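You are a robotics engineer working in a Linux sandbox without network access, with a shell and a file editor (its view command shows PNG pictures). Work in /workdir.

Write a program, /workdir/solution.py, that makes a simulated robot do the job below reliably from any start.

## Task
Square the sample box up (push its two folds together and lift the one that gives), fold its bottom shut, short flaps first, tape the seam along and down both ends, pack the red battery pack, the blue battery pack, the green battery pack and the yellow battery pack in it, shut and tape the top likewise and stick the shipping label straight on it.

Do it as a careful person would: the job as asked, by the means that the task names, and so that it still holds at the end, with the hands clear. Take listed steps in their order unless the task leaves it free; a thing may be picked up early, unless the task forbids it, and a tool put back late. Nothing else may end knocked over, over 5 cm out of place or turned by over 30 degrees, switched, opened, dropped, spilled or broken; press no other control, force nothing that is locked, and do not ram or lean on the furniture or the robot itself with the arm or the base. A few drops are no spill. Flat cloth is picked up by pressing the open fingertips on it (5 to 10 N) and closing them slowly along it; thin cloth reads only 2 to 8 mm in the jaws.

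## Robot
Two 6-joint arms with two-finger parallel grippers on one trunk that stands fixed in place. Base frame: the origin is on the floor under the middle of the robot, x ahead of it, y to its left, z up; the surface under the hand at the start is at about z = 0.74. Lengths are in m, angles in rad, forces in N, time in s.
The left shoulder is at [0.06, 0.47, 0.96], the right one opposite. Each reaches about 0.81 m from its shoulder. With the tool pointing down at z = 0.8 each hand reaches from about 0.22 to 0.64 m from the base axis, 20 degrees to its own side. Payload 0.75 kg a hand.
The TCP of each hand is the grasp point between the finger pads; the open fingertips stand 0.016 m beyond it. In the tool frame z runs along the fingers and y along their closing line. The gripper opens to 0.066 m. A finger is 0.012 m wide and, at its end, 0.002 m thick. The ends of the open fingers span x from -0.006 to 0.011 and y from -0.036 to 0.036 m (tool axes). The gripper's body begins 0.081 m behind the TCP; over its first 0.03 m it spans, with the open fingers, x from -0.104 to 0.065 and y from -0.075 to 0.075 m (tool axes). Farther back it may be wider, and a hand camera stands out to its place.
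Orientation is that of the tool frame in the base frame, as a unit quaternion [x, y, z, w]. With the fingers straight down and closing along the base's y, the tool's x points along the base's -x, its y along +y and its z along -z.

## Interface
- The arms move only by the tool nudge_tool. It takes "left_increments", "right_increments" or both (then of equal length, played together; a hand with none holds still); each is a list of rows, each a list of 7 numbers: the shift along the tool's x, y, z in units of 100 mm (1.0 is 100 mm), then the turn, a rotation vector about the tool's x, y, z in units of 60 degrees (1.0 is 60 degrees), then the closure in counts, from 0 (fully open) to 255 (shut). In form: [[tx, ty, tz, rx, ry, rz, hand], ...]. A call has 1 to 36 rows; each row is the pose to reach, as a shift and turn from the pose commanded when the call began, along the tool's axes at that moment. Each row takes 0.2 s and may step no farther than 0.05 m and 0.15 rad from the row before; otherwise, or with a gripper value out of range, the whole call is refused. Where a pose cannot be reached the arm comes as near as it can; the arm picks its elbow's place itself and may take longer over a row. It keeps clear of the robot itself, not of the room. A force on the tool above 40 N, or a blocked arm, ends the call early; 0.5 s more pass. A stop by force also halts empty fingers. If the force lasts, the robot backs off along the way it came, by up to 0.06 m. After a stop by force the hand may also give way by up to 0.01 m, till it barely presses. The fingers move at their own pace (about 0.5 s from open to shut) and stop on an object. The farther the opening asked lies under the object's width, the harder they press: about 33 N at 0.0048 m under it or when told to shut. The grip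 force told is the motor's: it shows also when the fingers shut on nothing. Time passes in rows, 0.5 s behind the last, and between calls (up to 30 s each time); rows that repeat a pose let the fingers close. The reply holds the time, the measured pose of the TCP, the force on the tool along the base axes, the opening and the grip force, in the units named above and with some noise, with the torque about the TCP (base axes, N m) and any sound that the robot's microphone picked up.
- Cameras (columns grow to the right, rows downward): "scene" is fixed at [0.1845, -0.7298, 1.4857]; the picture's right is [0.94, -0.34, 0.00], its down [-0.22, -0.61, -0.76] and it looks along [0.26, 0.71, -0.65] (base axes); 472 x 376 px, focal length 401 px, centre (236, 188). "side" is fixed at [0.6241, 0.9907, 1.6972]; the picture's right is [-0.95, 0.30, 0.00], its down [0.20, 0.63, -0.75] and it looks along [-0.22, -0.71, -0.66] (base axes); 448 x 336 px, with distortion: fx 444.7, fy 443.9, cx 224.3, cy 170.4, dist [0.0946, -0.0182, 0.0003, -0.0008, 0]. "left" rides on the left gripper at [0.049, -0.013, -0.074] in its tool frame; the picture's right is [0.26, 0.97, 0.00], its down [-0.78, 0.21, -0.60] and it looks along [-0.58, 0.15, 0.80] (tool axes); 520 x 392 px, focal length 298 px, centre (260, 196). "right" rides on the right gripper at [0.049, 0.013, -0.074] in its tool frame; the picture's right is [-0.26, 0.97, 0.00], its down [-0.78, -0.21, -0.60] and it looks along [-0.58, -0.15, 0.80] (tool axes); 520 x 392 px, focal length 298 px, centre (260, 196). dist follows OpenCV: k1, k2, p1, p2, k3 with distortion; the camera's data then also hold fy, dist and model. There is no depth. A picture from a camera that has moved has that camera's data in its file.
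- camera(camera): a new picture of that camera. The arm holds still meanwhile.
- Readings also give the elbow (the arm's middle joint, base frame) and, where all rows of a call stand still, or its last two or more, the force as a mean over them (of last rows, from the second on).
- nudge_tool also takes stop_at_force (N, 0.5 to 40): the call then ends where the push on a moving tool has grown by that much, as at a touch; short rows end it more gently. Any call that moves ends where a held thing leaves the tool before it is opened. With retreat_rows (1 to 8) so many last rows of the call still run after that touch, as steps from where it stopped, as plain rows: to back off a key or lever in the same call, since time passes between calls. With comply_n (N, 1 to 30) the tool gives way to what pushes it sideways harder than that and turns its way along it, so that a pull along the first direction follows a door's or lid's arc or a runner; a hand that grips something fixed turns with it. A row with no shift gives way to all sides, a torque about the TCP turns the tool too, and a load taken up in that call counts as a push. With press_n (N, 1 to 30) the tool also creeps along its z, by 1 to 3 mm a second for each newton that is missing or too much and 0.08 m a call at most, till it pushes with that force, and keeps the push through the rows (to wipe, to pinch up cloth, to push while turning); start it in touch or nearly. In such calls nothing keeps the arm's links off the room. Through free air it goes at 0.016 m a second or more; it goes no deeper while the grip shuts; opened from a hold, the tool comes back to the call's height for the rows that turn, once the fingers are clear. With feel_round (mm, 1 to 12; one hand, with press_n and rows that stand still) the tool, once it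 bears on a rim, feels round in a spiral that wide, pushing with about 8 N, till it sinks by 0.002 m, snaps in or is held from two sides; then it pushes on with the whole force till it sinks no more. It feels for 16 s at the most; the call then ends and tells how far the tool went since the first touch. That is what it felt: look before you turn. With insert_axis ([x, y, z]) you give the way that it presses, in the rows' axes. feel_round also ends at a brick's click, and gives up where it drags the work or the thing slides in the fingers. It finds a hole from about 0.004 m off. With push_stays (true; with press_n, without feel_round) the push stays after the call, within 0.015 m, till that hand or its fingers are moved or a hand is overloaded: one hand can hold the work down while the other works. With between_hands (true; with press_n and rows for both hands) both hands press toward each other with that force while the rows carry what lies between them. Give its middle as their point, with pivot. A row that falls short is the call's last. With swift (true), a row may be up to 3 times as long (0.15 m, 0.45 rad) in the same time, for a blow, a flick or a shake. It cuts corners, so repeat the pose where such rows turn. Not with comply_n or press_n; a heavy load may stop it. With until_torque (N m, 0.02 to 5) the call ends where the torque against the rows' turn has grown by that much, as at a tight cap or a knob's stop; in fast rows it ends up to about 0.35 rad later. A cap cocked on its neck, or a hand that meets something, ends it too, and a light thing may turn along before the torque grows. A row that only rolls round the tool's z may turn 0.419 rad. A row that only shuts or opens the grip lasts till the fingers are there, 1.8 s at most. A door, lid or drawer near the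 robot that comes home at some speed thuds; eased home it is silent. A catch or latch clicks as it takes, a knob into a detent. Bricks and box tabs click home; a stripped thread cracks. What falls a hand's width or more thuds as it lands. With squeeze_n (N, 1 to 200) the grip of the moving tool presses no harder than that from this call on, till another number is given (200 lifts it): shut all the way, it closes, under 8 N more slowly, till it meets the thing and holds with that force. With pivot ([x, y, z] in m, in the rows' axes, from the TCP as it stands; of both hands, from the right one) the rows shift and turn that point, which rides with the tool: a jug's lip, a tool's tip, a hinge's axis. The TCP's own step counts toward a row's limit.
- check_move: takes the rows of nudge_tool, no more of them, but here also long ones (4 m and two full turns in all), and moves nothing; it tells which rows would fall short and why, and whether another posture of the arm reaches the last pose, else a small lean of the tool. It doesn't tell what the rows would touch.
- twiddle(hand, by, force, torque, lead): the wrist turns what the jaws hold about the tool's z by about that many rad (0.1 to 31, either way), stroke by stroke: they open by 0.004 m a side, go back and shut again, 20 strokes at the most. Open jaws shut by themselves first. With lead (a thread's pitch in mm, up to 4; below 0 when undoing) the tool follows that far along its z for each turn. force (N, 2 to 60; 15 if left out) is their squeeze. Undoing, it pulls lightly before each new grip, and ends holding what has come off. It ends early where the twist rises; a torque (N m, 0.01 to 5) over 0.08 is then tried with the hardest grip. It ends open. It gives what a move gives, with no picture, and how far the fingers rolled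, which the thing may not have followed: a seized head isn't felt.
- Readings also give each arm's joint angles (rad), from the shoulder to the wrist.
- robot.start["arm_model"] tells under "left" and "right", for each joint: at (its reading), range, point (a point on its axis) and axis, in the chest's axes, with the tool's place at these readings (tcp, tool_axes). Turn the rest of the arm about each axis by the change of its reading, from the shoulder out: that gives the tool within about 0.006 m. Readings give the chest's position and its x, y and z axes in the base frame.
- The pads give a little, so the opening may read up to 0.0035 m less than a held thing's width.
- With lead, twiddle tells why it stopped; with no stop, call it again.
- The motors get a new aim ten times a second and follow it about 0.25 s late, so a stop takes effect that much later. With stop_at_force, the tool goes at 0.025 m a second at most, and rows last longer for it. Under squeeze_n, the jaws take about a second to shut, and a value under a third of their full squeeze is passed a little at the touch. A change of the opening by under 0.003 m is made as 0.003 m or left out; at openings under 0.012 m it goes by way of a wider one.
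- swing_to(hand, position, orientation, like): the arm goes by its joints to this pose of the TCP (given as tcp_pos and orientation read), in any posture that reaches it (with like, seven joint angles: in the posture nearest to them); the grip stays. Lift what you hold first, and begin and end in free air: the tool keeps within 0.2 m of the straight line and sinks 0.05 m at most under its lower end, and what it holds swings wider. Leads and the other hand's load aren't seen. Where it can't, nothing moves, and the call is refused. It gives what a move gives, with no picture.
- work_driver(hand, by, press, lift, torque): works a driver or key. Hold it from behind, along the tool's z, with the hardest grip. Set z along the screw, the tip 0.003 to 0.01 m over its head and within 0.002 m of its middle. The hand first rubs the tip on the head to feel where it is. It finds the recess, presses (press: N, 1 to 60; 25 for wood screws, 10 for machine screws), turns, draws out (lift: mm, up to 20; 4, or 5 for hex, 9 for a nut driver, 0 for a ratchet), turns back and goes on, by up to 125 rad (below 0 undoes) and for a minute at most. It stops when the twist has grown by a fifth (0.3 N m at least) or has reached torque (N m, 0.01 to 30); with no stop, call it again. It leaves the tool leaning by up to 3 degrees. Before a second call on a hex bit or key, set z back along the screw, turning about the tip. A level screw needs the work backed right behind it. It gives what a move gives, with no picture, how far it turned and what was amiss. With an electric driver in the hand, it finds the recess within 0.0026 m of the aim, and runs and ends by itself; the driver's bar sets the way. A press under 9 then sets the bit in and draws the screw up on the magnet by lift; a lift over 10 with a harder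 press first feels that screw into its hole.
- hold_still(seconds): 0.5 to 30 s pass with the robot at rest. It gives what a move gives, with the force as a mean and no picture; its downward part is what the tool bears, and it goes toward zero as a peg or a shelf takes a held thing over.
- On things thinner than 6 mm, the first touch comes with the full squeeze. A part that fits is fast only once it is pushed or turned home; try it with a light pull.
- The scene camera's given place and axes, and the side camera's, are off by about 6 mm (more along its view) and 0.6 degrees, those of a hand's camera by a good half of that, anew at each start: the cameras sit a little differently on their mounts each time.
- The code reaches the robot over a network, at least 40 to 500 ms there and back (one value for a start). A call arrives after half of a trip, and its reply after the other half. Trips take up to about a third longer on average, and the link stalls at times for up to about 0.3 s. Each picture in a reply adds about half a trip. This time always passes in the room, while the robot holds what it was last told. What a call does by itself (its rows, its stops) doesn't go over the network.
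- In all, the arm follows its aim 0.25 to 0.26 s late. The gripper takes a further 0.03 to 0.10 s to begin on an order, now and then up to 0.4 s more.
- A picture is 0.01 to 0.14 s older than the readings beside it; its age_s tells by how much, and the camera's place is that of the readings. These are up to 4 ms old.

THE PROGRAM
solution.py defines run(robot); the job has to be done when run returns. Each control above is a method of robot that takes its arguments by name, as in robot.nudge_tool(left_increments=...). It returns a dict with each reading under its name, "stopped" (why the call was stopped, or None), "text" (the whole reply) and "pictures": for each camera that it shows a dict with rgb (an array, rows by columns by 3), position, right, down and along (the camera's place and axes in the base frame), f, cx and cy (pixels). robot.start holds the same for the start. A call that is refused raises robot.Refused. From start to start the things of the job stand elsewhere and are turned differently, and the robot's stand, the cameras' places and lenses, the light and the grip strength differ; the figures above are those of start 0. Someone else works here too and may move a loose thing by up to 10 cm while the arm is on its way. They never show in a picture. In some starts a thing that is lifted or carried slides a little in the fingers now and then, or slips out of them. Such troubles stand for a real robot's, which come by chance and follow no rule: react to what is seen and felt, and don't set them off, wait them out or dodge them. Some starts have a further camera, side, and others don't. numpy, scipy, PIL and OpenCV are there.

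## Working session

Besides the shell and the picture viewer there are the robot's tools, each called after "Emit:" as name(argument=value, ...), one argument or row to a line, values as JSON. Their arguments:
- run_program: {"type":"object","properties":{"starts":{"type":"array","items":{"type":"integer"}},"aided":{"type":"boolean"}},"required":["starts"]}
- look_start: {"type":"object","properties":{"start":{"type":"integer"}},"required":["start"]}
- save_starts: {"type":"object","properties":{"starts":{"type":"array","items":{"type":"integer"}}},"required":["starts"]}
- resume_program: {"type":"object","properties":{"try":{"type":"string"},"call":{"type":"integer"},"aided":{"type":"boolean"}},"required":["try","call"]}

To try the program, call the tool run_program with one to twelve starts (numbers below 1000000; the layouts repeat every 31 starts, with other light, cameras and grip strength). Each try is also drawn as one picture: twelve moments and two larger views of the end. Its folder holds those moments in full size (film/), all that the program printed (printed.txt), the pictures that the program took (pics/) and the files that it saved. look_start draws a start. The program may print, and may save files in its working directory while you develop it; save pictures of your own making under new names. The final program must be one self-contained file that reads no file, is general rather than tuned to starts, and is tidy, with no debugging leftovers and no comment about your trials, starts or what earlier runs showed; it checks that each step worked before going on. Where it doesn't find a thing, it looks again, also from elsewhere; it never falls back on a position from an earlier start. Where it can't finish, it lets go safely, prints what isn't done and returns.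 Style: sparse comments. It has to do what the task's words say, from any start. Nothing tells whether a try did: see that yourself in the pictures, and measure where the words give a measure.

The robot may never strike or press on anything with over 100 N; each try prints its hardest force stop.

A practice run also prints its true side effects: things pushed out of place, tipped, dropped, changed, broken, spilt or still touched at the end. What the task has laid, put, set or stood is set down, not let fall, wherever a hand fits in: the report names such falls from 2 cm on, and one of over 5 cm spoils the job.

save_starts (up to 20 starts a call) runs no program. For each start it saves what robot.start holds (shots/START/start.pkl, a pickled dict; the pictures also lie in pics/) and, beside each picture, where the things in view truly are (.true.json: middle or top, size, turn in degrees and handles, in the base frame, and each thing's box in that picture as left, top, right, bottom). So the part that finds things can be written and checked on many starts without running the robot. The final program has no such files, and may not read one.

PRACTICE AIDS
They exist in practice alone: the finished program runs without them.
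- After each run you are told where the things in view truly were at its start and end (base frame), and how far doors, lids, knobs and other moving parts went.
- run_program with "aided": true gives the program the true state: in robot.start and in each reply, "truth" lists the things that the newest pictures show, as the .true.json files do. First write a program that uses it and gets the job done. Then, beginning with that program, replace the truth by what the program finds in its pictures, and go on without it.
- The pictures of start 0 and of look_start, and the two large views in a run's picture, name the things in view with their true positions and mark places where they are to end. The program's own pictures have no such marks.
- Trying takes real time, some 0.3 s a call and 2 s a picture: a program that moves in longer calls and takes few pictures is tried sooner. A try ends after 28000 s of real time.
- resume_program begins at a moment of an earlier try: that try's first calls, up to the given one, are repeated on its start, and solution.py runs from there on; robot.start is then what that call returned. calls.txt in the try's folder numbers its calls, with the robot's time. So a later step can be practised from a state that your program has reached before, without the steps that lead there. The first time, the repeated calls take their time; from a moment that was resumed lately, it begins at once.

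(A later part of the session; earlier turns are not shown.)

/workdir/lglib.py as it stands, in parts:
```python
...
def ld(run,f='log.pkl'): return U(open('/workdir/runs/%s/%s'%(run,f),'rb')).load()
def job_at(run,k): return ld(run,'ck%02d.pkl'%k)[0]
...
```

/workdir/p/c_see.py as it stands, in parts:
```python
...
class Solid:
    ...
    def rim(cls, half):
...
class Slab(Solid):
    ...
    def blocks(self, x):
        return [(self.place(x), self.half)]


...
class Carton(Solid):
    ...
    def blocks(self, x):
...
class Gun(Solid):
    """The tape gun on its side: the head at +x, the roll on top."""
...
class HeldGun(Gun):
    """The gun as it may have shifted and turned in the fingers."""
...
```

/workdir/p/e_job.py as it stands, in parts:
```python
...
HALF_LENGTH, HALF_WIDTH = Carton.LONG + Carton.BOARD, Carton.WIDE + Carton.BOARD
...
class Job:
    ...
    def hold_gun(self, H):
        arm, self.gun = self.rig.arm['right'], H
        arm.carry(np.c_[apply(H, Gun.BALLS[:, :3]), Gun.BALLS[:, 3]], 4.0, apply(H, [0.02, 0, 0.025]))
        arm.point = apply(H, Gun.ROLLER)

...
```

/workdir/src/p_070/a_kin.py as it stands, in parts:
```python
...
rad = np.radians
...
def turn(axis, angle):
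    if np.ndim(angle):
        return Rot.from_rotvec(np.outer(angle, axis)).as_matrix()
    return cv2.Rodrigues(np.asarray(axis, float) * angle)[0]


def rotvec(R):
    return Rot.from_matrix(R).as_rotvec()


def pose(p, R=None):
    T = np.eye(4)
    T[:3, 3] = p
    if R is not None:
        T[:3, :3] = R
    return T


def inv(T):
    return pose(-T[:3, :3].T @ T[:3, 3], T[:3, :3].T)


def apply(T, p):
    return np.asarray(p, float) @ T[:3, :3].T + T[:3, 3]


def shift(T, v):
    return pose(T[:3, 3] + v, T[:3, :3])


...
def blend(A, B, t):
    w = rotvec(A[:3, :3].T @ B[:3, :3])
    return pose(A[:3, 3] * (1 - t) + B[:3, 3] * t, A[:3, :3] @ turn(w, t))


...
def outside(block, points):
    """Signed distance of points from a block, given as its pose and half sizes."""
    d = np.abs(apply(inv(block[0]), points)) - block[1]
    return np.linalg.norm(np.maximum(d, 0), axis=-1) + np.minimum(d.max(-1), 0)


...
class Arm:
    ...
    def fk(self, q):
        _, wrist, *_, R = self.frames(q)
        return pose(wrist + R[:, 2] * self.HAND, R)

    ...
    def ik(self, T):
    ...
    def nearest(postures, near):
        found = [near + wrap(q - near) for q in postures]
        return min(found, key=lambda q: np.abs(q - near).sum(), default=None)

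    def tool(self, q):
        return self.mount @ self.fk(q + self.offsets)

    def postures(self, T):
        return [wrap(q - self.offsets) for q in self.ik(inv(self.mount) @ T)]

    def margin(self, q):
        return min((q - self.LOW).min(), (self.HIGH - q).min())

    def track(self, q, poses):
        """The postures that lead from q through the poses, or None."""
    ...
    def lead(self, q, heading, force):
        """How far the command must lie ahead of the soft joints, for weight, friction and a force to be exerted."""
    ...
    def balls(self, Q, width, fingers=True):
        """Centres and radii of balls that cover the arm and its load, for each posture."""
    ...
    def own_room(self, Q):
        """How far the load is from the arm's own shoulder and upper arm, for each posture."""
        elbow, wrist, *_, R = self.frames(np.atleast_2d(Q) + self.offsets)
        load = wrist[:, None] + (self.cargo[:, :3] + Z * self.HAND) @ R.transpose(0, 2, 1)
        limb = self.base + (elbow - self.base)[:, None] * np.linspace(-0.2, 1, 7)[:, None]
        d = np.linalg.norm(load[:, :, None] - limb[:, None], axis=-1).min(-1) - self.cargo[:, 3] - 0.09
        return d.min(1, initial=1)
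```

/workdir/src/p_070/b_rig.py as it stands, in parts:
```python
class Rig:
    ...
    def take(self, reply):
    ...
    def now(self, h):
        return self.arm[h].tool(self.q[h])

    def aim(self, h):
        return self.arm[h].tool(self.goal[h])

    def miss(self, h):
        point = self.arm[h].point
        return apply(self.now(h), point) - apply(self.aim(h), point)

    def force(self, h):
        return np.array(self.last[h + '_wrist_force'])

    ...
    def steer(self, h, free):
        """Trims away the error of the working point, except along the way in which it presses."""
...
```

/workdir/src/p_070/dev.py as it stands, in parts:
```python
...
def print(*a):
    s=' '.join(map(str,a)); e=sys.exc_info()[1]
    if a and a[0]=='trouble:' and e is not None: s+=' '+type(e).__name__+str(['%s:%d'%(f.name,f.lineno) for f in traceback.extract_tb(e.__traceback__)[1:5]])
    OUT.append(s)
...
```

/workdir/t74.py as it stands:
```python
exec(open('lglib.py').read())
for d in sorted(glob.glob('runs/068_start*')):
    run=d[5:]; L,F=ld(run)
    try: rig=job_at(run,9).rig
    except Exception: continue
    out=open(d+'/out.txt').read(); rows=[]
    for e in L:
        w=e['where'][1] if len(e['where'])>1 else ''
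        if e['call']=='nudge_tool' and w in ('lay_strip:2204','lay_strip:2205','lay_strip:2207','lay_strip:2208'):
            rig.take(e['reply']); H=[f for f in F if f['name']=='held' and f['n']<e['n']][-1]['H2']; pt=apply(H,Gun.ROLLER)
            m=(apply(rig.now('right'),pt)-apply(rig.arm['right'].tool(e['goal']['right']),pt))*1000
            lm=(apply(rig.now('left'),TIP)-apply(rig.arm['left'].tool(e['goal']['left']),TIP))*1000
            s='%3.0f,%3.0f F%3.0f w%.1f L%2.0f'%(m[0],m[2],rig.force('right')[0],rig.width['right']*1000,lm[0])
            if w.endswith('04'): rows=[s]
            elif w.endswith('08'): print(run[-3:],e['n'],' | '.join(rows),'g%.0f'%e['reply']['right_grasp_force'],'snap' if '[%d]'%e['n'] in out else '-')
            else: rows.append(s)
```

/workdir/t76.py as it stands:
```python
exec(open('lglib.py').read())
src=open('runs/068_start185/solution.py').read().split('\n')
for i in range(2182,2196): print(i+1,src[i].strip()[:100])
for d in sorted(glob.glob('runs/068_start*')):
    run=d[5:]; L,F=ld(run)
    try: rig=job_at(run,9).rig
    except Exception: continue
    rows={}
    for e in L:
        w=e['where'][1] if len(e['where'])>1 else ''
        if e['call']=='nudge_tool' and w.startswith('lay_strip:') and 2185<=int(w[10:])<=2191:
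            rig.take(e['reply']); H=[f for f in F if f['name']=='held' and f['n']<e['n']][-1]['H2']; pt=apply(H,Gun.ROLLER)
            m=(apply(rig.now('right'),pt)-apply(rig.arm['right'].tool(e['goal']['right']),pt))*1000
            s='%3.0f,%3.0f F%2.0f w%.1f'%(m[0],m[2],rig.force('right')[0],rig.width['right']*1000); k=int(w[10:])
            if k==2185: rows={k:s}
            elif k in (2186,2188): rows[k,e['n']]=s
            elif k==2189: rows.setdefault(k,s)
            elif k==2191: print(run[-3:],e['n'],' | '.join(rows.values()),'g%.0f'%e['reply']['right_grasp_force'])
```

```bash
cd /workdir; python3 t76.py 2>&1 | tail -32 | cut -c1-200; python3 t74.py 2>&1 | cut -c1-200 | head -30; grep -n "class HeldGun" -A36 p/c_see.py; grep -n "def lead" -B2 -A22 p/a_kin.py; nproc
```

```text
2185 run((W + 0.008, -0.01, 78), (W + 0.007, -0.036, 82), step=0.008)
2186 run((W, -0.036, 82), (W, -0.036, 82, -force), rest=2, pressing=a)
2187 for z, pitch in ((-0.022, 81), (-0.008, 78)):
2188 run((W, z, pitch, -force, -1), step=0.003, pressing=a)
2189 run((W, -0.006, 78), (W, radius + 0.002, 75))
2190 run((W - 0.017, radius + 0.003, 75))
2191 run((W - 0.017, radius, 75), (W - 0.017, radius, 75, 0, force), rest=1, pressing=Z)
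2192 self.berth = None
2193 for d in (0.085, 0.055):
2194 run((d, radius, 75, -1, force), step=0.005, pressing=Z)
2195 rig.follow({'left': [astride(0.005), shift(astride(0.04), -a * 0.02)]}, step=0.01)
2196 k, q, _ = rig.choose('left', [[beside(k, 0.09, 0.04), beside(k, 0.056, 0)] for k in (1, -1)], skip=[
162 447   2, -3 F 3 w21.8 |  -6, -1 F10 w22.1 | -11, -2 F 6 w22.5 | -12, -0 F 9 w22.6 |  -0,  4 F 4 w21.8 g33
162 889   3,  0 F 2 w21.8 |  -4, -2 F12 w22.1 |  -8, -1 F12 w22.4 |  -9, -0 F10 w22.5 |   0, -1 F 5 w21.8 g33
166 388  -1, -6 F 1 w21.8 |  -7, -4 F 9 w22.1 | -10, -3 F 6 w22.4 | -16, 12 F 7 w22.4 |  11, 18 F 5 w21.8 g33
166 992  -2,  0 F-5 w21.8 |  -5, -2 F 7 w22.1 | -10, -3 F11 w22.4 | -17, 11 F 7 w22.4 |  13, 13 F 5 w21.8 g33
169 397   1,-11 F 5 w21.7 |  -7, -1 F 9 w22.0 | -12, -0 F 5 w22.6 | -18, 16 F 7 w22.6 |  15, 24 F 4 w21.7 g33
169 753  -1, -2 F-1 w21.7 |  -8, -0 F10 w22.0 | -12, -0 F11 w22.3 | -12,  4 F 9 w22.3 |   6,  7 F 4 w21.7 g33
170 404   1,  0 F 1 w21.7 | -10, -3 F 8 w22.2 | -12,  3 F 5 w22.5 | -17, 16 F 7 w22.5 |  14, 17 F 6 w21.7 g33
170 839  -0,  0 F-6 w21.7 | -10, -2 F 6 w22.2 | -13, -3 F 9 w22.5 | -13,  3 F 8 w22.5 |   3,  7 F 5 w21.7 g33
171 405  -0, -1 F-4 w21.8 |  -2, -3 F10 w22.0 |  -8, -4 F 6 w22.4 |  -9,  0 F11 w22.5 |   0,  3 F 6 w21.8 g33
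171 863   0,  0 F-4 w21.8 |  -3, -1 F10 w22.1 |  -6, -4 F 9 w22.3 |  -8,  1 F10 w22.4 |   0,  1 F 5 w21.8 g33
175 428  -1,-11 F 5 w21.9 | -14, -2 F 6 w22.7 | -14,  8 F 5 w23.0 | -20, 20 F 5 w21.9 |  18, 23 F 5 w21.9 g24
175 825  -1, -1 F-5 w21.9 | -14, -3 F 9 w22.7 | -14,  6 F 5 w22.7 | -20, 20 F 6 w21.9 |  22, 25 F 6 w21.9 g24
180 399  -0,  0 F-5 w21.8 |  -6, -3 F 8 w22.2 |  -9,  1 F 6 w22.6 | -10, -0 F10 w22.6 |   2,  5 F 5 w21.8 g33
180 755  -0,  0 F-3 w21.8 |  -6, -2 F 9 w22.2 |  -9,  0 F10 w22.6 | -11,  0 F10 w22.6 |  -2, -1 F 4 w21.8 g33
182 432  -3, -8 F 4 w21.9 | -15, -2 F 7 w22.7 | -14, 10 F 4 w23.0 | -24, 20 F 5 w21.8 |  20, 26 F 4 w21.9 g26
182 827  -2,  0 F-4 w21.9 | -12, -2 F10 w22.6 | -15, -2 F 6 w22.7 | -22, 17 F 5 w22.2 |  18, 26 F 4 w21.9 g26
185 358  -1,  0 F-2 w21.8 | -16, -4 F 8 w23.0 | -16,  6 F 4 w23.0 | -18, 22 F 4 w21.8 |  18, 19 F 5 w21.8 g20
185 472  -1, -1 F-4 w21.8 | -15, -5 F 9 w23.0 | -16,  6 F 4 w23.0 | -18, 21 F 5 w22.1 |  18, 19 F 6 w21.8 g21
185 817  -0,  1 F-3 w21.8 | -17, -3 F 6 w23.0 | -18,  9 F 8 w23.0 | -14, 13 F 6 w22.4 |  22, 15 F 5 w21.8 g20
185 923  -1,  0 F-5 w21.8 | -14, -4 F 8 w23.0 | -15,  4 F 9 w23.0 | -17, 17 F 6 w22.1 |  23, 16 F 6 w21.8 g20
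162 465   1, -3 F  0 w21.8 L 1 |   5, -0 F -7 w22.2 L 1 |   7,  6 F -7 w22.4 L 1 |   8,  1 F -6 w22.4 L 1 g33 snap
162 907  -0, -3 F -0 w21.8 L 1 |   5,  0 F -6 w22.2 L 1 |   8,  4 F -5 w22.4 L 1 |   8, -0 F -6 w22.4 L 1 g33 snap
166 407  -0, -4 F -2 w21.8 L 2 |   8, -1 F -6 w22.4 L 2 |  11,  8 F -5 w22.4 L 2 |  11,  2 F -6 w22.4 L 2 g33 snap
166 1011   0, -1 F -1 w21.8 L-0 |   5, -1 F -6 w22.1 L-0 |   8,  4 F -5 w22.4 L-0 |   8, -0 F -6 w22.4 L-0 g33 snap
169 416   1, -3 F -2 w21.7 L 1 |   9, -1 F -5 w22.6 L 1 |  12,  4 F -5 w22.9 L 1 |  12,  1 F -6 w22.9 L 1 g33 snap
169 772   1, -3 F -2 w21.7 L 1 |  10, -2 F -6 w22.9 L 1 |  13,  7 F -6 w23.2 L 1 |  13,  0 F -4 w23.2 L 1 g33 snap
170 423  -1, -3 F -2 w21.7 L 2 |  13, -0 F -5 w23.0 L 2 |  13,  2 F -5 w23.0 L 2 |  13,  2 F -5 w23.0 L 2 g33 snap
170 856   1,  1 F  0 w21.7 L-0 |   5,  2 F -6 w22.2 L-0 |   9,  2 F -5 w22.7 L-0 |   9, -1 F -5 w22.7 L-0 g34 snap
171 424   1, -2 F -1 w21.8 L-0 |   6, -4 F -6 w22.4 L-0 |   8,  6 F -6 w22.5 L 0 |   9, -0 F -6 w22.5 L 0 g33 snap
171 881   1,  2 F -0 w21.8 L 2 |   3,  2 F -7 w22.0 L 2 |   7,  2 F -6 w22.4 L 2 |   8, -2 F -6 w22.4 L 2 g33 snap
175 447  -1, -5 F -1 w21.9 L 0 |  12, -1 F -4 w23.0 L 0 |  14,  7 F -4 w23.2 L 0 |  14,  1 F -5 w23.2 L 0 g24 snap
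175 844   1, -7 F -2 w21.9 L-1 |  13, -2 F -5 w23.2 L-1 |  13,  5 F -4 w23.2 L-1 |  13,  2 F -6 w23.2 L-1 g24 snap
180 417  -0, -3 F -0 w21.8 L-1 |   6, -4 F -6 w22.2 L-0 |   8,  3 F -6 w22.6 L-0 |   9, -1 F -7 w22.6 L-0 g34 snap
180 773  -2,  1 F -3 w21.8 L 3 |   9,  1 F -8 w23.0 L 3 |  11,  2 F -7 w23.4 L 3 |  12, -2 F -8 w23.4 L 3 g33 snap
182 451   1, -3 F -1 w21.9 L 1 |  12, -0 F -5 w23.0 L 1 |  15,  5 F -4 w23.2 L 1 |  15,  1 F -5 w23.2 L 1 g26 snap
182 846   1, -5 F -0 w21.9 L 2 |  11, -3 F -5 w23.2 L 2 |  13,  7 F -4 w23.4 L 2 |  13,  1 F -5 w23.4 L 2 g26 snap
185 376   1,  2 F  0 w21.8 L 1 |  15,  2 F -4 w23.4 L 1 |  15,  2 F -5 w23.4 L 1 |  16, -0 F -4 w23.4 L 1 g20 snap
185 491   1, -2 F  0 w21.8 L 1 |  15, -1 F -4 w23.4 L 1 |  15,  3 F -4 w23.4 L 1 |  15, -0 F -5 w23.4 L 1 g20 snap
185 836  -4,  7 F -5 w23.7 L 1 |  31,  0 F -1 w24.0 L 1 |  35,  6 F -0 w25.6 L 1 |  40, 11 F -1 w27.2 L 1 g20 -
185 942   1, -2 F -1 w21.8 L 2 |  14, -2 F -4 w23.4 L 3 |  13,  3 F -3 w23.4 L 3 |  13, -1 F -3 w23.4 L 3 g20 snap
478:class HeldGun(Gun):
479-    """The gun as it may have shifted and turned in the fingers."""
480-    PINCH = np.array([-0.03, -0.017, 0.0065])
481-    GRIPPED = inv(tip(PINCH, lean(X, 44), -Y))
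482-    spread = np.array([0.004, 0.0005, 0.003, 0.01, 0.06, 0.01])
483-
484-    def __init__(self, expected):
485-        self.expected = expected
486-
487-    def place(self, x):
488-        return self.expected @ shift(about(self.PINCH + [-0.011, 0, 0.012], turn(x[3:], 1)), x[:3])
489-
490-    def measure(self, view):
491-        x, share = snap([view], self, np.zeros(6), self.spread, (25, 15, 8, 5, 3))
492-        slides = product((-0.01, 0, 0.01, 0.02, 0.03), (-0.025, -0.017, -0.008, 0), (0.05, 0.25)) if share < 0.5 else []
493-        fits = [snap([view], self, [a, 0, b, 0, angle, 0], self.spread, (15, 8, 5, 3, 3)) for a, b, angle in slides]
494-        return max([(x, share + 0.18)] + fits, key=lambda fit: fit[1])[0]
224-        return q
225-
226:    def lead(self, q, heading, force):
227-        """How far the command must lie ahead of the soft joints, for weight, friction and a force to be exerted."""
228-        points, axes = self.joints(q)
229-        weight = self.levers(q, -0.11 * Z)[:, 2]
230-        for mass, k in ((0.6, 2), (0.4, 3)):
231-            weight[:k] += mass * np.cross(axes, points[k] - points)[:k, 2]
232-        torque = self.levers(q, self.point) @ force + self.levers(q, self.centre)[:, 2] * self.weight
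233-        return weight * self.SAG + heading * (self.DRAG + np.abs(weight) * self.LOADED_DRAG) + torque / self.STIFFNESS
234-
235-    def balls(self, Q, width, fingers=True):
236-        """Centres and radii of balls that cover the arm and its load, for each posture."""
237-        elbow, wrist, *_, R = self.frames(np.atleast_2d(Q) + self.offsets)
238-        finger = self.FINGER + [0, width / 2, 0, 0]
239-        hand = np.vstack([finger, finger * [1, -1, 1, 1], self.cargo, self.BODY]) if fingers else self.BODY
240-        t = np.linspace(0, 0.8, 5)[:, None]
241-        centres = np.concatenate([wrist[:, None] + (hand[:, :3] + Z * self.HAND) @ R.transpose(0, 2, 1),
242-                                  elbow[:, None] + (wrist - elbow)[:, None] * t], 1)
243-        return apply(self.mount, centres), np.r_[hand[:, 3], np.full(5, 0.042)]
244-
245-    def own_room(self, Q):
246-        """How far the load is from the arm's own shoulder and upper arm, for each posture."""
247-        elbow, wrist, *_, R = self.frames(np.atleast_2d(Q) + self.offsets)
248-        load = wrist[:, None] + (self.cargo[:, :3] + Z * self.HAND) @ R.transpose(0, 2, 1)
2
```

```bash
cd /workdir; ls runs/070_start245 | head; sed -n 1,3p runs/070_start245/calls.txt | cut -c1-300; wc -l runs/070_start245/calls.txt; sed -n 380,392p runs/070_start245/calls.txt | cut -c1-250; ls runs/070_start245/pics | wc -l; ls runs/070_start245/pics | tail -5; cat runs/070_start245/pics/$(ls runs/070_start245/pics | grep json | tail -1) | head -c 700; grep -n "STIFFNESS\|DRAG\|SAG\|LOW\|HIGH" p/a_kin.py | head
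```

```text
calls.txt
film
film.png
pics
printed.txt
solution.py
1 2.5 s nudge_tool
2 5.0 s nudge_tool
3 9.0 s nudge_tool
999 runs/070_start245/calls.txt
380 816.7 s nudge_tool
381 817.6 s nudge_tool
382 819.1 s nudge_tool
383 820.5 s nudge_tool
384 820.8 s camera
385 822.2 s nudge_tool
386 824.8 s nudge_tool
387 825.8 s nudge_tool
388 826.7 s nudge_tool
389 827.7 s nudge_tool
390 829.2 s nudge_tool
391 834.4 s nudge_tool
392 842.5 s nudge_tool
280
984_right.png
988_left.json
988_left.png
997_right.json
997_right.png
{"position": [0.464, -0.1161, 1.1412], "right": [-0.9843, 0.1654, -0.0619], "down": [-0.042, 0.1205, 0.9918], "along": [0.1715, 0.9789, -0.1117], "f": 297.5, "cx": 260.0, "cy": 196.0, "age_s": 0.027}135:    LOW = np.array([-3.054, -1.815, 0.32, -3.054, -1.832, -3.054])
136:    HIGH = np.array([3.054, 1.2217, 3.106, 3.054, 2.199, 3.054])
137:    STIFFNESS = np.array([72.0, 330, 220, 60, 65, 15])
138:    SAG = np.array([0, 0.0235, 0.025, 0.094, 0.07, 0])
139:    DRAG = np.array([0.0045, 0.0018, 0.006, 0.003, 0.0025, 0.005])
140:    LOADED_DRAG = np.array([0, 0.015, 0.007, 0.02, 0, 0])
206:        return min((q - self.LOW).min(), (self.HIGH - q).min())
233:        return weight * self.SAG + heading * (self.DRAG + np.abs(weight) * self.LOADED_DRAG) + torque / self.STIFFNESS
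```

View /workdir/start0/pics/000_side.png

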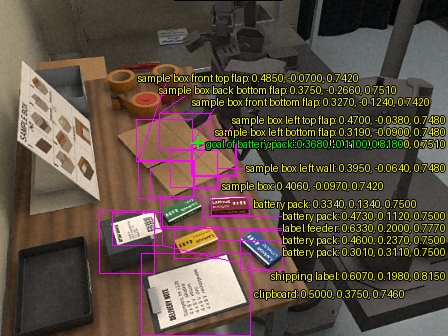

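```bash
cd /workdir; cat lglib.py | head -30; cat > t80.py <<'E'
exec(open('lglib.py').read())
job=job_at('068_start185',9); rig=job.rig; H=HeldGun.GRIPPED; job.hold_gun(H); arm=rig.arm['right']
radius=0.012; W=HALF_LENGTH+radius
print(job.rim(), job_at('068_start185',20).rim(), HALF_LENGTH)
for name,z0 in (('bottom',job.rim()[0][2]),('top',job_at('068_start185',20).rim()[0][2])):
  for x0,y0 in ((0.362,-0.04),(0.365,-0.015),(0.385,-0.015),(0.405,-0.015),(0.425,-0.015)):
    top=np.array([x0,y0,z0+0.002]); a,b=X,Y
    def roll(d,z,pitch):
        R = turn(b, rad(pitch)) @ np.column_stack([a, Z, -b])
        return pose(top + a * d + Z * z - R @ Gun.ROLLER, R) @ inv(H)
    start=shift(roll(0.13,0.06,60),-b*0.15); Q0=[q for q in arm.postures(start) if q[4]>0]
    s='%s %.3f %.3f:'%(name,x0,y0)
    def tr(q,S):
        P=[roll(*e) for e in S]; P=[blend(A,B,t) for A,B in zip([arm.tool(q)]+P,P) for t in (0.25,0.5,0.75,1)]
        return arm.track(q,P)
    if not Q0: print(s,'no start'); continue
    Q=tr(Q0[0],[(0.14,0.055,68),(W+0.01,0.025,74),(W+0.008,-0.01,78),(W+0.007,-0.045,82),(W,radius,75),(0.055,radius,75)])
    if Q is None: print(s,'no far'); continue
    s+=' far %.2f'%arm.margin(Q)
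    for p in (35,25,18,10,3):
        Q2=tr(Q[-1],[(0.02,radius,70),(-0.02,radius,60),(-0.055,radius,50),(-0.085,radius,min(45,p+15)),(-0.108,radius,p+3),(-W,radius,p),(-W,-0.045,p)])
        if Q2 is None: s+=' | %d none'%p; continue
        c,r=arm.balls(Q2[-1],0.022); d=outside(rig.blocks['platform'][0],c[0])-r
        s+=' | %d m%.2f pl%.0f own%.0f'%(p,arm.margin(Q2),d.min()*1000,arm.own_room(Q2).min()*1000)
        if p==18 and x0<0.37: s+=str(Q2[-1].round(1))
    print(s)
E
python3 t80.py 2>&1 | cut -c1-260
```

```text
exec(open('off.py').read())
class U(pickle.Unpickler):
    def persistent_load(self,name): return globals()[name]
def ld(run,f='log.pkl'): return U(open('/workdir/runs/%s/%s'%(run,f),'rb')).load()
def job_at(run,k): return ld(run,'ck%02d.pkl'%k)[0]
def unpack(p):
    png,f,mid,place,free=p; rgb=cv2.imdecode(png,1); v=View(dict(rgb=rgb,f=f,cx=mid[0]+.5,cy=mid[1]+.5),place); v.free=np.unpackbits(free)[:rgb.shape[0]*rgb.shape[1]].reshape(rgb.shape[:2]).astype(np.float32); return v
def show(run,a,b,hands=HANDS,pt=TIP):
    L,F=ld(run); rig=(job_at(run,int(sorted(glob.glob('runs/%s/ck*'%run))[-1][-6:-4])) if glob.glob('runs/%s/ck*'%run) else job_at(os.environ['CK'],9)).rig
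    for e in L:
        if a<=e['n']<=b and e['call']!='camera':
            rig.take(e['reply']); s='%d %s'%(e['n'],','.join(w for w in e['where'][:2]))
            for h in hands:
                if h+'_increments' in e['args']:
                    A=rig.arm[h].tool(e['goal'][h]); N=rig.now(h); p=apply(N,pt)
                    s+=' | %s at %s miss %s rot %s push %s F %s w %.1f'%(h[0],(p*1000).round().astype(int),((p-apply(A,pt))*1000).round().astype(int),np.degrees(rotvec(N[:3,:3]@A[:3,:3].T)).round().astype(int),e['push'][h].round().astype(int),rig.force(h).round().astype(int),rig.width[h]*1000)
            if '|' in s: print(s.replace('  ',' ').replace('  ',' ').replace('[ ','['),e['reply']['stopped'] or '',' '.join('%s %.0f'%(t['name'][11:],t['now']) for t in e['reply'].get('truth') or [] if t['name'] in WATCH))
WATCH=['sample box right wall']
def overlay(f,xs,scale=1.5,model=None):
    ims=[]
    for p in f['views'][-1][:4]:
        v=unpack(p); im=None; m=model or f['guesses'][f['k'] if isinstance(f['k'],int) else 0][0]
        for x,c in zip(xs,((0,255,0),(255,0,255),(0,255,255))):
            P,_=m.lines(x); im=draw(v,P[m.visible(x,P,v)],scale,c,im)
        ims.append(im)
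    return ims
def getf(run,n): return [f for f in ld(run)[1] if f['n']==n][-1]
def tru(f): return np.where(np.isnan(f['true']),f['x'],f['true'])
(array([ 0.3675, -0.0408,  0.906 ]), array([ 0.9999, -0.0132,  0.    ]), array([0.0132, 0.9999, 0.    ])) (array([ 0.3716, -0.0065,  0.8329]), array([0.9959, 0.0906, 0.    ]), array([-0.0906,  0.9959,  0.    ])) 0.1136
bottom 0.362 -0.040: far 0.62 | 35 m0.92 pl25 own288 | 25 m0.90 pl21 own274 | 18 m0.91 pl17 own263[ 2.   0.3  2.2 -1.8  1.1  1.1] | 10 m0.80 pl13 own247 | 3 m0.67 pl-14 own233
bottom 0.365 -0.015: far 0.46 | 35 m0.96 pl27 own300 | 25 m0.96 pl23 own288 | 18 m0.89 pl19 own276[ 1.9  0.3  2.1 -1.8  1.1  1.1] | 10 m0.76 pl15 own260 | 3 m0.64 pl-14 own243
bottom 0.385 -0.015: far 0.26 | 35 m0.89 pl43 own301 | 25 m0.89 pl38 own290 | 18 m0.89 pl34 own281 | 10 m0.77 pl17 own265 | 3 m0.65 pl-14 own247
bottom 0.405 -0.015: no far
bottom 0.425 -0.015: no far
top 0.362 -0.040: far 0.61 | 35 m0.85 pl-3 own278 | 25 m0.84 pl-14 own269 | 18 m0.71 pl-23 own261[ 2.   0.5  2.2 -1.9  1.2  1.4] | 10 m0.56 pl-56 own247 | 3 m0.43 pl-87 own233
top 0.365 -0.015: far 0.54 | 35 m0.94 pl-3 own289 | 25 m0.80 pl-14 own278 | 18 m0.68 pl-23 own270[ 1.9  0.5  2.1 -1.9  1.1  1.3] | 10 m0.54 pl-56 own259 | 3 m0.41 pl-87 own242
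top 0.385 -0.015: far 0.47 | 35 m0.89 pl1 own290 | 25 m0.81 pl-14 own278 | 18 m0.69 pl-23 own270 | 10 m0.55 pl-56 own259 | 3 m0.42 pl-87 own245
top 0.405 -0.015: far 0.37 | 35 m0.84 pl11 own291 | 25 m0.82 pl-8 own279 | 18 m0.70 pl-22 own270 | 10 m0.56 pl-56 own259 | 3 m0.43 pl-87 own248
top 0.425 -0.015: far 0.10 | 35 m0.79 pl25 own293 | 25 m0.79 pl4 own279 | 18 m0.71 pl-22 own270 | 10 m0.56 pl-56 own259 | 3 m0.43 pl-87 own248
```

```bash
cd /workdir; cat > t81.py <<'E'
exec(open('lglib.py').read())
run=sys.argv[1]; L,F=ld(run); rig=job_at(run,9).rig; a,b=map(int,sys.argv[2:4]); arm=rig.arm['right']
for e in L:
    if a<=e['n']<=b and e['call']=='nudge_tool' and 'right_increments' in e['args']:
        rig.take(e['reply']); H=[f for f in F if f['name']=='held' and f['n']<e['n']][-1]['H2']; pt=apply(H,Gun.ROLLER)
        A=arm.tool(e['goal']['right']); N=rig.now('right'); m=(apply(N,pt)-apply(A,pt))*1000
        print(e['n'],e['where'][1][10:],e['where'][-2][:6],'goal',(apply(A,pt)*1000).round().astype(int),'miss',m.round().astype(int),'rot',np.degrees(rotvec(N[:3,:3]@A[:3,:3].T)).round(1),'dq',((rig.q['right']-e['goal']['right'])*1000).round().astype(int),'F',rig.force('right').round().astype(int),'w%.1f'%(rig.width['right']*1000),len(e['args']['right_increments']))
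E
python3 t81.py 068_start185 345 378 | tr -s ' ' | cut -c1-190; python3 - <<'E'
exec(open('/workdir/lglib.py').read())
L,F=ld('068_start185'); print([e['goal']['right'].round(2) for e in L if e['n'] in (352,374)])
E
```

```text
346 2185 play:3 goal [500 -43 872] miss [-5 0 -3] rot [-0.7 0.1 0.5] dq [10 0 6 -9 2 2] F [-5 -4 -6] w21.8 9
347 2185 play:3 goal [500 -43 872] miss [-1 0 -1] rot [-0.3 -0.1 0.2] dq [ 4 2 -4 -6 3 2] F [-5 -4 -6] w21.8 1
348 2185 play:3 goal [500 -43 872] miss [-1 2 0] rot [0.1 0.2 0.1] dq [ 1 4 -8 3 5 2] F [-2 -2 -5] w21.8 1
349 2186 play:3 goal [493 -42 872] miss [-16 3 -4] rot [ 0. 2.5 -0.5] dq [ 8 -3 19 12 6 28] F [ 8 2 -4] w23.0 6
350 2188 play:3 goal [493 -42 886] miss [-16 7 6] rot [ 0.8 0.7 -0.2] dq [ 19 -37 48 8 -20 17] F [ 4 0 -5] w23.0 5
351 2188 play:3 goal [493 -42 900] miss [-18 17 22] rot [ 2.1 -1.2 0.7] dq [ 37 -61 47 6 -34 12] F [ 4 3 -1] w21.8 6
352 2189 play:3 goal [493 -42 922] miss [18 -7 19] rot [ 0.8 -4.8 -0.1] dq [ -5 -58 54 -20 -59 -46] F [ 5 3 -4] w21.8 9
353 2189 play:3 goal [493 -42 922] miss [ 4 -3 20] rot [ 1.1 -2.4 0.1] dq [ -2 -50 32 -2 -21 -19] F [-4 -4 -7] w21.8 1
354 2189 play:3 goal [493 -42 922] miss [0 0 3] rot [ 0.1 -0.3 0.1] dq [ 1 -5 -2 -2 1 0] F [-4 -4 -6] w21.8 1
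355 2190 play:3 goal [476 -42 923] miss [11 -2 -6] rot [-0.3 -0.4 -0.4] dq [-10 24 -19 -4 -3 -8] F [ 6 4 -1] w21.8 5
356 2190 play:3 goal [476 -42 923] miss [-3 4 -2] rot [ 0.1 -0. 0.4] dq [ 8 0 7 3 -8 -4] F [ 4 4 -2] w21.8 1
357 2190 play:3 goal [476 -42 923] miss [-8 3 -2] rot [-0.1 0.7 0.3] dq [ 9 -2 6 3 4 8] F [ 0 0 -3] w21.8 1
358 2191 play:3 goal [476 -42 920] miss [-9 4 1] rot [0.1 0.8 0.5] dq [ 9 -2 -2 6 12 9] F [4 3 2] w21.8 4
359 2194 play:3 goal [452 -42 920] miss [-3 -2 1] rot [-0.1 0.7 -0.3] dq [-3 0 -8 0 15 12] F [4 2 3] w21.8 5
360 2194 play:3 goal [422 -41 920] miss [-1 0 1] rot [ 0. 0.2 -0.1] dq [ 0 1 -6 0 6 5] F [4 3 2] w21.8 6
366 2203 play:3 goal [387 -41 920] miss [-1 1 1] rot [ 0.2 0.1 -0.1] dq [ 2 -2 -1 -1 0 6] F [3 2 2] w21.8 9
367 2203 play:3 goal [347 -40 920] miss [1 1 1] rot [ 0.3 -0.2 -0.2] dq [ 1 -3 2 -6 -5 6] F [2 2 3] w21.8 11
368 2203 play:3 goal [312 -40 920] miss [-1 2 1] rot [ 0.2 -0.2 0. ] dq [ 6 0 -2 -12 1 12] F [2 3 2] w21.8 11
369 2203 play:3 goal [282 -40 920] miss [-2 -1 1] rot [ 0.2 0.1 -0.4] dq [ 6 -2 -1 -2 10 10] F [0 0 1] w21.8 11
370 2203 play:3 goal [259 -39 920] miss [1 1 0] rot [-0.2 -0.3 0. ] dq [ 0 7 -4 -3 2 -1] F [0 0 2] w22.1 9
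371 2204 play:3 goal [239 -39 900] miss [2 1 7] rot [-0.6 -1.7 0.6] dq [ 10 4 -5 -11 15 -21] F [-1 1 -2] w21.8 13
372 2204 play:3 goal [239 -39 900] miss [1 0 2] rot [-0.3 -0.7 0.2] dq [ 2 4 -2 -5 6 -7] F [ 0 0 -3] w21.8 1
373 2205 play:3 goal [242 -39 900] miss [15 -7 2] rot [-1.1 -1.4 -1.1] dq [-23 6 2 -6 10 -20] F [-4 1 -4] w23.4 4
374 2207 play:3 goal [242 -39 882] miss [15 -4 2] rot [-0.9 -0.8 -0.2] dq [-37 -8 10 -9 -21 -25] F [-5 1 -3] w23.4 5
375 2207 play:3 goal [242 -39 863] miss [16 -3 0] rot [-0.1 0.3 -0.6] dq [-48 -13 12 -16 -34 -4] F [-4 0 -2] w23.4 5
376 2208 play:3 goal [230 -39 993] miss [ 8 11 4] rot [1.8 0.1 0.9] dq [-30 -9 10 -24 -53 16] F [ 0 0 -7] w23.4 17
378 2210 play:3 goal [ 697 -416 823] miss [-711 341 171] rot [ 30.1 135.5 -112. ] dq [ 1433 -935 -145 -1369 -81 -781] F [ 0 0 -3] w21.8 36
[array([ 0.69,  0.47,  0.93,  0.43,  1.09, -1.05]), array([ 1.81,  0.02,  2.11, -1.49,  0.83,  0.82])]
```

```bash
cd /workdir; cat > t82.py <<'E'
exec(open('lglib.py').read())
run=sys.argv[1]; a,b=map(int,sys.argv[2:4]); k=int(sys.argv[4]) if len(sys.argv)>4 else 9; L,F=ld(run); ck=ld(run,'ck%02d.pkl'%k); rig=ck[0].rig; arm=rig.arm['right']; sent=rig.sent['right']
for e in L:
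    if ck[1]<e['n']<=b and e['call']=='nudge_tool' and 'right_increments' in e['args']:
        B=arm.fk(sent)
        for r in e['args']['right_increments']:
            r=np.array(r); sent=arm.nearest(arm.ik(B@pose(r[:3]/10,Rot.from_rotvec(r[3:6]*np.pi/3).as_matrix())),sent)
        if e['n']<a: continue
        rig.take(e['reply']); H=[f for f in F if f['name']=='held' and f['n']<e['n']][-1]['H2']; pt=apply(H,Gun.ROLLER)
        A=arm.tool(e['goal']['right']); N=rig.now('right'); m=(apply(N,pt)-apply(A,pt))*1000; I=lambda v:(v*1000).round().astype(int)
        print(e['n'],e['where'][1][10:],'goal',I(apply(A,pt)),'miss',m.round().astype(int),'cmd',I(apply(arm.tool(sent),pt)-apply(A,pt)),'s-g',I(sent-e['goal']['right']),'s-q',I(sent-rig.q['right']),'F',rig.force('right').round().astype(int),'w%.1f'%(rig.width['right']*1000))
E
python3 t82.py 068_start185 346 376 | tr -s ' ' | cut -c1-190; grep -h "snap\|rip" runs/068_start180/out.txt runs/068_start185/out.txt | cut -c1-120
```

```text
346 2185 goal [500 -43 872] miss [-5 0 -3] cmd [2 5 5] s-g [ 7 -3 -10 -4 -6 -1] s-q [ -3 -2 -16 5 -8 -4] F [-5 -4 -6] w21.8
347 2185 goal [500 -43 872] miss [-1 0 -1] cmd [6 4 8] s-g [ -1 -2 -15 3 -8 -3] s-q [ -5 -5 -11 9 -11 -6] F [-5 -4 -6] w21.8
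348 2185 goal [500 -43 872] miss [-1 2 0] cmd [7 4 9] s-g [ -4 -4 -12 8 -10 -5] s-q [ -5 -9 -3 5 -15 -8] F [-2 -2 -5] w21.8
349 2186 goal [493 -42 872] miss [-16 3 -4] cmd [-33 22 17] s-g [ 38 -33 13 29 10 49] s-q [ 30 -30 -5 17 4 21] F [ 8 2 -4] w23.0
350 2188 goal [493 -42 886] miss [-16 7 6] cmd [-28 25 35] s-g [ 48 -76 36 16 -23 34] s-q [ 29 -39 -11 8 -3 17] F [ 4 0 -5] w23.0
351 2188 goal [493 -42 900] miss [-18 17 22] cmd [-21 24 39] s-g [ 48 -92 54 9 -47 10] s-q [ 11 -31 8 3 -14 -3] F [ 4 3 -1] w21.8
352 2189 goal [493 -42 922] miss [18 -7 19] cmd [20 0 44] s-g [ 3 -93 50 -22 -74 -47] s-q [ 8 -35 -4 -3 -15 -1] F [ 5 3 -4] w21.8
353 2189 goal [493 -42 922] miss [ 4 -3 20] cmd [ 6 6 28] s-g [ 7 -46 7 -7 -27 -10] s-q [ 10 4 -26 -5 -6 8] F [-4 -4 -7] w21.8
354 2189 goal [493 -42 922] miss [0 0 3] cmd [ 3 8 12] s-g [ 9 -6 -19 -5 -10 5] s-q [ 8 -1 -17 -3 -11 4] F [-4 -4 -6] w21.8
355 2190 goal [476 -42 923] miss [11 -2 -6] cmd [ 4 8 12] s-g [ 9 -5 -19 -5 -10 5] s-q [ 19 -29 0 -1 -7 13] F [ 6 4 -1] w21.8
356 2190 goal [476 -42 923] miss [-3 4 -2] cmd [-5 9 17] s-g [ 17 -24 -4 -2 -7 11] s-q [ 10 -24 -11 -5 1 15] F [ 4 4 -2] w21.8
357 2190 goal [476 -42 923] miss [-8 3 -2] cmd [-3 6 18] s-g [ 11 -24 -10 -4 -1 14] s-q [ 2 -22 -16 -7 -5 7] F [ 0 0 -3] w21.8
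358 2191 goal [476 -42 920] miss [-9 4 1] cmd [-8 1 6] s-g [ 11 -13 2 -7 10 17] s-q [ 2 -11 4 -13 -2 7] F [4 3 2] w21.8
359 2194 goal [452 -42 920] miss [-3 -2 1] cmd [-8 1 4] s-g [ 11 -10 1 -9 8 25] s-q [ 14 -11 9 -9 -7 13] F [4 2 3] w21.8
360 2194 goal [422 -41 920] miss [-1 0 1] cmd [-6 2 3] s-g [ 13 -9 3 -10 0 19] s-q [ 13 -10 9 -10 -7 13] F [4 3 2] w21.8
366 2203 goal [387 -41 920] miss [-1 1 1] cmd [-6 2 1] s-g [ 13 -6 5 -10 -2 20] s-q [11 -4 6 -8 -3 14] F [3 2 2] w21.8
367 2203 goal [347 -40 920] miss [1 1 1] cmd [-6 2 0] s-g [12 -2 2 -8 0 22] s-q [11 1 0 -3 5 15] F [2 2 3] w21.8
368 2203 goal [312 -40 920] miss [-1 2 1] cmd [-7 3 -1] s-g [11 1 -2 -4 3 23] s-q [ 5 1 0 8 2 11] F [2 3 2] w21.8
369 2203 goal [282 -40 920] miss [-2 -1 1] cmd [-6 1 -6] s-g [ 8 10 -3 6 6 18] s-q [ 2 12 -2 9 -3 9] F [0 0 1] w21.8
370 2203 goal [259 -39 920] miss [1 1 0] cmd [ -5 1 -10] s-g [ 4 20 -5 10 -2 14] s-q [ 3 13 -1 13 -3 15] F [0 0 2] w22.1
371 2204 goal [239 -39 900] miss [2 1 7] cmd [7 3 8] s-g [ -3 9 -10 -16 6 -31] s-q [-13 5 -5 -5 -8 -10] F [-1 1 -2] w21.8
372 2204 goal [239 -39 900] miss [1 0 2] cmd [5 2 2] s-g [-11 6 -6 -7 -6 -14] s-q [-13 1 -4 -2 -11 -7] F [ 0 0 -3] w21.8
373 2205 goal [242 -39 900] miss [15 -7 2] cmd [ 33 -11 12] s-g [-55 2 -4 -19 15 -53] s-q [-32 -4 -6 -13 5 -33] F [-4 1 -4] w23.4
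374 2207 goal [242 -39 882] miss [15 -4 2] cmd [32 -8 5] s-g [-70 -4 5 -21 -20 -35] s-q [-33 4 -4 -12 2 -10] F [-5 1 -3] w23.4
375 2207 goal [242 -39 863] miss [16 -3 0] cmd [32 -7 3] s-g [-77 -6 8 -29 -31 -20] s-q [-30 7 -4 -13 3 -16] F [-4 0 -2] w23.4
376 2208 goal [230 -39 993] miss [ 8 11 4] cmd [ 9 17 21] s-g [-34 -24 -16 -28 -57 5] s-q [ -4 -15 -26 -5 -5 -11] F [ 0 0 -7] w23.4
   [417] ['tape:2135', 'lay_strip:2208'] heard: snap
   [757] ['tape:2135', 'lay_strip:2194'] heard: snap, rip
   [772] ['tape:2135', 'lay_strip:2207'] heard: snap, rip
   [773] ['tape:2135', 'lay_strip:2208'] heard: snap
   [376] ['tape:2135', 'lay_strip:2208'] heard: snap
   [491] ['tape:2135', 'lay_strip:2208'] heard: snap
   [838] ['tape:2135', 'lay_strip:2210'] heard: snap
   [923] ['tape:2135', 'lay_strip:2191'] heard: snap, rip
   [942] ['tape:2135', 'lay_strip:2208'] heard: snap
```

```bash
cd /workdir; cat > t83.py <<'E'
exec(open('lglib.py').read())
run='068_start185'; L,F=ld(run); job=job_at(run,9); rig=job.rig; arm=rig.arm['right']; h='right'
for e in L:
    if e['n'] in (349,350,351):
        H=[f for f in F if f['name']=='held' and f['n']<e['n']][-1]['H2']; job.hold_gun(H); rig.take(e['reply']); rig.goal[h]=e['goal'][h]; rig.trim[h]=np.zeros(6)
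        rig.steer(h,X); t=rig.trim[h]; print(e['n'],(t*1000).round(),((apply(arm.tool(rig.goal[h]+t),arm.point)-apply(rig.aim(h),arm.point))*1000).round(), (rig.miss(h)*1000).round(), (1000*arm.lead(rig.goal[h],np.ones(6),0*X)).round(),(1000*arm.lead(rig.goal[h],-np.ones(6),0*X)).round())
E
python3 t83.py; sed -n 128,225p p/a_kin.py; python3 t82.py 068_start180 746 773 20| tr -s ' ' | cut -c1-190
```

```text
349 [  7. -41.  60.  -7. -36. -26.] [ 0. -2.  4.] [-16.   3.  -4.] [  4. -14. -10.  12.  -7.  -0.] [ -4. -44. -28.   4. -12. -10.]
350 [ -0. -17.  41.  -5. -18. -17.] [-0. -5. -4.] [-16.   7.   6.] [  4. -13. -10.  12.  -7.  -0.] [ -4. -44. -28.   4. -12. -10.]
351 [-10.  -2.  42.  -7. -10.  -9.] [ -0. -12. -15.] [-18.  17.  22.] [  4. -13. -10.  11.  -8.  -1.] [ -4. -43. -29.   3. -13. -11.]


# ---------------------------------------------------------------- arms

class Arm:
    """Waist, shoulder, elbow and a spherical wrist, with joint offsets, base error and the camera's place."""
    UPPER, CRANK, FORE, HAND = 0.30594, 0.1974, 0.30, 0.1998
    LOW = np.array([-3.054, -1.815, 0.32, -3.054, -1.832, -3.054])
    HIGH = np.array([3.054, 1.2217, 3.106, 3.054, 2.199, 3.054])
    STIFFNESS = np.array([72.0, 330, 220, 60, 65, 15])
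    SAG = np.array([0, 0.0235, 0.025, 0.094, 0.07, 0])
    DRAG = np.array([0.0045, 0.0018, 0.006, 0.003, 0.0025, 0.005])
    LOADED_DRAG = np.array([0, 0.015, 0.007, 0.02, 0, 0])
    FINGER = np.array([[0.003, 0.002, 0.009, 0.007], [0.003, 0.007, -0.016, 0.015], [0.003, 0.012, -0.046, 0.022]])
    BODY = np.array([[0, -0.055, -0.087, 0.023], [0, 0.055, -0.087, 0.023], [0, 0, -0.095, 0.035],
                     [0.046, 0, -0.092, 0.025], [-0.05, 0, -0.11, 0.024], [-0.083, 0, -0.115, 0.023],
                     [0, 0, -0.14, 0.04], [0, 0, -0.2, 0.045]])

    def __init__(self, hand):
        self.sign = -SIDE[hand]
        self.base = np.array([0.06, 0.47 * SIDE[hand], 0.96])
        self.offsets, self.mount, self.eye = np.zeros(6), np.eye(4), np.eye(4)
        self.point, self.free = TIP, 1
        self.carry()

    def carry(self, balls=(), weight=0.0, centre=TIP):
        self.cargo, self.weight, self.centre = np.reshape(balls, (-1, 4)), weight, centre

    def frames(self, q):
        q, s = q.T, self.sign
        R1 = turn(Z, s * q[0])
        elbow = self.base + (R1 @ turn(Y, q[1] + self.CRANK))[..., 2] * self.UPPER
        R3 = R1 @ turn(Y, q[1] + q[2])
        R4 = R3 @ turn(Z, s * q[3])
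        return elbow, elbow + R3[..., 2] * self.FORE, R1, R3, R4, R4 @ turn(Y, q[4]) @ turn(Z, s * q[5])

    def fk(self, q):
        _, wrist, *_, R = self.frames(q)
        return pose(wrist + R[:, 2] * self.HAND, R)

    def joints(self, q):
        elbow, wrist, R1, R3, R4, R6 = self.frames(q)
        s = self.sign
        return (np.array([self.base, self.base, elbow, wrist, wrist, wrist]),
                np.array([s * Z, R1[:, 1], R1[:, 1], s * R3[:, 2], R4[:, 1], s * R6[:, 2]]))

    def levers(self, q, point):
        """How a point on the tool moves with each joint."""
        points, axes = self.joints(q)
        return np.cross(axes, apply(self.fk(q), point) - points)

    def ik(self, T):
        s = self.sign
        w = T[:3, 3] - T[:3, 2] * self.HAND - self.base
        d = np.linalg.norm(w)
        if not 0.05 < d < self.UPPER + self.FORE - 1e-4:
            return []
        a = np.arccos((d * d + self.UPPER ** 2 - self.FORE ** 2) / (2 * d * self.UPPER))
        b = np.arccos((d * d + self.FORE ** 2 - self.UPPER ** 2) / (2 * d * self.FORE))
        yaw, slope = np.arctan2(w[1], w[0]), np.arctan2(np.hypot(w[0], w[1]), w[2])
        shoulder = slope - a - self.CRANK
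        M = (turn(Z, yaw) @ turn(Y, slope + b)).T @ T[:3, :3]
        bend = np.arccos(np.clip(M[2, 2], -1, 1))
        return [np.array([s * yaw, shoulder, slope + b - shoulder, s * np.arctan2(k * M[1, 2], k * M[0, 2]),
                          k * bend, s * np.arctan2(k * M[2, 1], -k * M[2, 0])]) for k in (1, -1)]

    @staticmethod
    def nearest(postures, near):
        found = [near + wrap(q - near) for q in postures]
        return min(found, key=lambda q: np.abs(q - near).sum(), default=None)

    def tool(self, q):
        return self.mount @ self.fk(q + self.offsets)

    def postures(self, T):
        return [wrap(q - self.offsets) for q in self.ik(inv(self.mount) @ T)]

    def margin(self, q):
        return min((q - self.LOW).min(), (self.HIGH - q).min())

    def track(self, q, poses):
        """The postures that lead from q through the poses, or None."""
        out = []
        for T in poses:
            q = self.nearest(self.postures(T), q)
            if q is None or self.margin(q) < 0:
                return None
            out.append(q)
        return np.array(out)

    def moved(self, q, by):
        """The posture with the fingertips moved and the wrist's joints left as they are."""
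        q = q.copy()
        goal = apply(self.tool(q), TIP) + by
        for _ in range(6):
            q[:3] += np.linalg.solve(self.levers(q + self.offsets, TIP)[:3].T, goal - apply(self.tool(q), TIP))
        return q

746 2186 goal [490 -28 798] miss [-6 -2 -2] cmd [-31 27 32] s-g [ 38 -44 -7 30 25 55] s-q [ 41 -53 5 33 6 29] F [ 9 2 -5] w22.2
747 2188 goal [490 -28 812] miss [-9 3 0] cmd [-33 28 34] s-g [ 48 -64 20 28 2 44] s-q [ 42 -50 -7 12 12 38] F [10 3 -6] w22.6
748 2188 goal [490 -28 826] miss [-11 1 0] cmd [-31 25 33] s-g [ 51 -75 39 20 -10 23] s-q [ 38 -51 -1 20 7 14] F [10 3 -4] w22.6
749 2189 goal [490 -28 848] miss [-2 -3 -1] cmd [ 4 7 36] s-g [ 15 -81 45 3 -43 -35] s-q [ 2 -52 -8 11 -9 -6] F [ 4 3 -4] w21.8
750 2189 goal [490 -28 848] miss [-6 0 5] cmd [ 6 9 37] s-g [ 4 -58 3 10 -15 -11] s-q [ -7 -28 -31 14 -4 -2] F [-2 -1 -5] w21.8
751 2189 goal [490 -28 848] miss [1 0 9] cmd [11 9 33] s-g [ -5 -34 -24 13 -6 -4] s-q [ -8 -15 -30 18 -2 -5] F [-2 -3 -5] w21.8
752 2190 goal [473 -28 849] miss [11 -4 -2] cmd [10 9 32] s-g [ -5 -33 -24 14 -6 -4] s-q [ 10 -44 -13 14 1 -1] F [ 4 3 -3] w21.8
753 2190 goal [473 -28 849] miss [6 0 3] cmd [ 1 12 33] s-g [ 7 -42 -15 14 0 -2] s-q [ 12 -43 -8 12 5 6] F [ 5 3 -2] w21.8
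754 2190 goal [473 -28 849] miss [-2 4 4] cmd [-4 12 30] s-g [ 11 -42 -10 12 4 4] s-q [ 8 -39 -5 6 1 5] F [ 4 3 -1] w21.8
755 2191 goal [473 -28 846] miss [-3 4 7] cmd [-10 7 16] s-g [ 11 -28 2 10 13 4] s-q [ 7 -21 7 4 7 5] F [4 2 4] w21.8
756 2194 goal [450 -28 846] miss [-9 2 7] cmd [-15 7 16] s-g [ 14 -27 -5 3 24 29] s-q [ 11 -16 2 -2 1 13] F [4 2 4] w21.8
757 2194 goal [420 -29 846] miss [-1 1 7] cmd [-9 5 14] s-g [ 12 -21 -13 -12 21 34] s-q [ 11 -16 4 2 4 8] F [4 2 4] w21.8
762 2203 goal [385 -29 846] miss [-1 1 7] cmd [-8 4 12] s-g [ 11 -18 -13 -15 22 34] s-q [ 8 -14 7 8 0 6] F [2 2 4] w21.8
763 2203 goal [345 -30 846] miss [0 2 6] cmd [-8 3 9] s-g [ 9 -17 -10 -11 20 36] s-q [ 9 -13 5 5 5 13] F [3 1 4] w21.8
764 2203 goal [310 -30 846] miss [4 0 5] cmd [-3 2 9] s-g [ 9 -17 -9 -11 20 38] s-q [ 16 -13 4 -34 9 61] F [2 2 3] w21.8
765 2203 goal [280 -30 846] miss [2 1 4] cmd [-6 3 2] s-g [15 1 -7 2 19 30] s-q [12 2 -1 8 6 22] F [1 1 4] w21.8
766 2203 goal [257 -31 846] miss [0 0 3] cmd [-7 1 1] s-g [13 -5 -7 24 10 9] s-q [11 -2 0 7 5 22] F [0 0 3] w21.8
767 2204 goal [236 -31 826] miss [-3 0 7] cmd [ 6 4 19] s-g [ 5 -14 -13 -2 27 -39] s-q [-13 -10 -7 -18 10 -9] F [-2 0 -2] w21.8
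768 2204 goal [236 -31 826] miss [-2 0 1] cmd [ 9 4 14] s-g [ -9 -11 -8 -14 14 -15] s-q [-16 -9 -7 -21 12 -4] F [-1 1 -2] w21.8
769 2204 goal [236 -31 826] miss [-2 1 1] cmd [10 4 13] s-g [-15 -10 -7 -20 12 -6] s-q [-21 -10 -7 -19 9 -5] F [-3 0 -3] w21.8
770 2205 goal [239 -31 826] miss [ 9 -3 1] cmd [39 -8 22] s-g [-60 -12 -5 -24 31 -47] s-q [-43 -12 -5 -23 32 -29] F [-8 2 -4] w23.0
771 2207 goal [239 -31 808] miss [11 -3 2] cmd [37 -7 17] s-g [-68 -11 1 -36 18 -22] s-q [-42 -6 -4 -21 28 -16] F [-7 0 -2] w23.4
772 2207 goal [239 -31 789] miss [12 -2 -2] cmd [37 -5 15] s-g [-74 -11 3 -46 11 -10] s-q [-41 -10 -7 -14 25 -23] F [-8 0 -2] w23.4
773 2208 goal [227 -31 919] miss [12 7 5] cmd [12 15 31] s-g [-31 -34 -24 -50 -19 15] s-q [ 4 -31 -26 -9 10 -12] F [ 0 1 -7] w23.4
```

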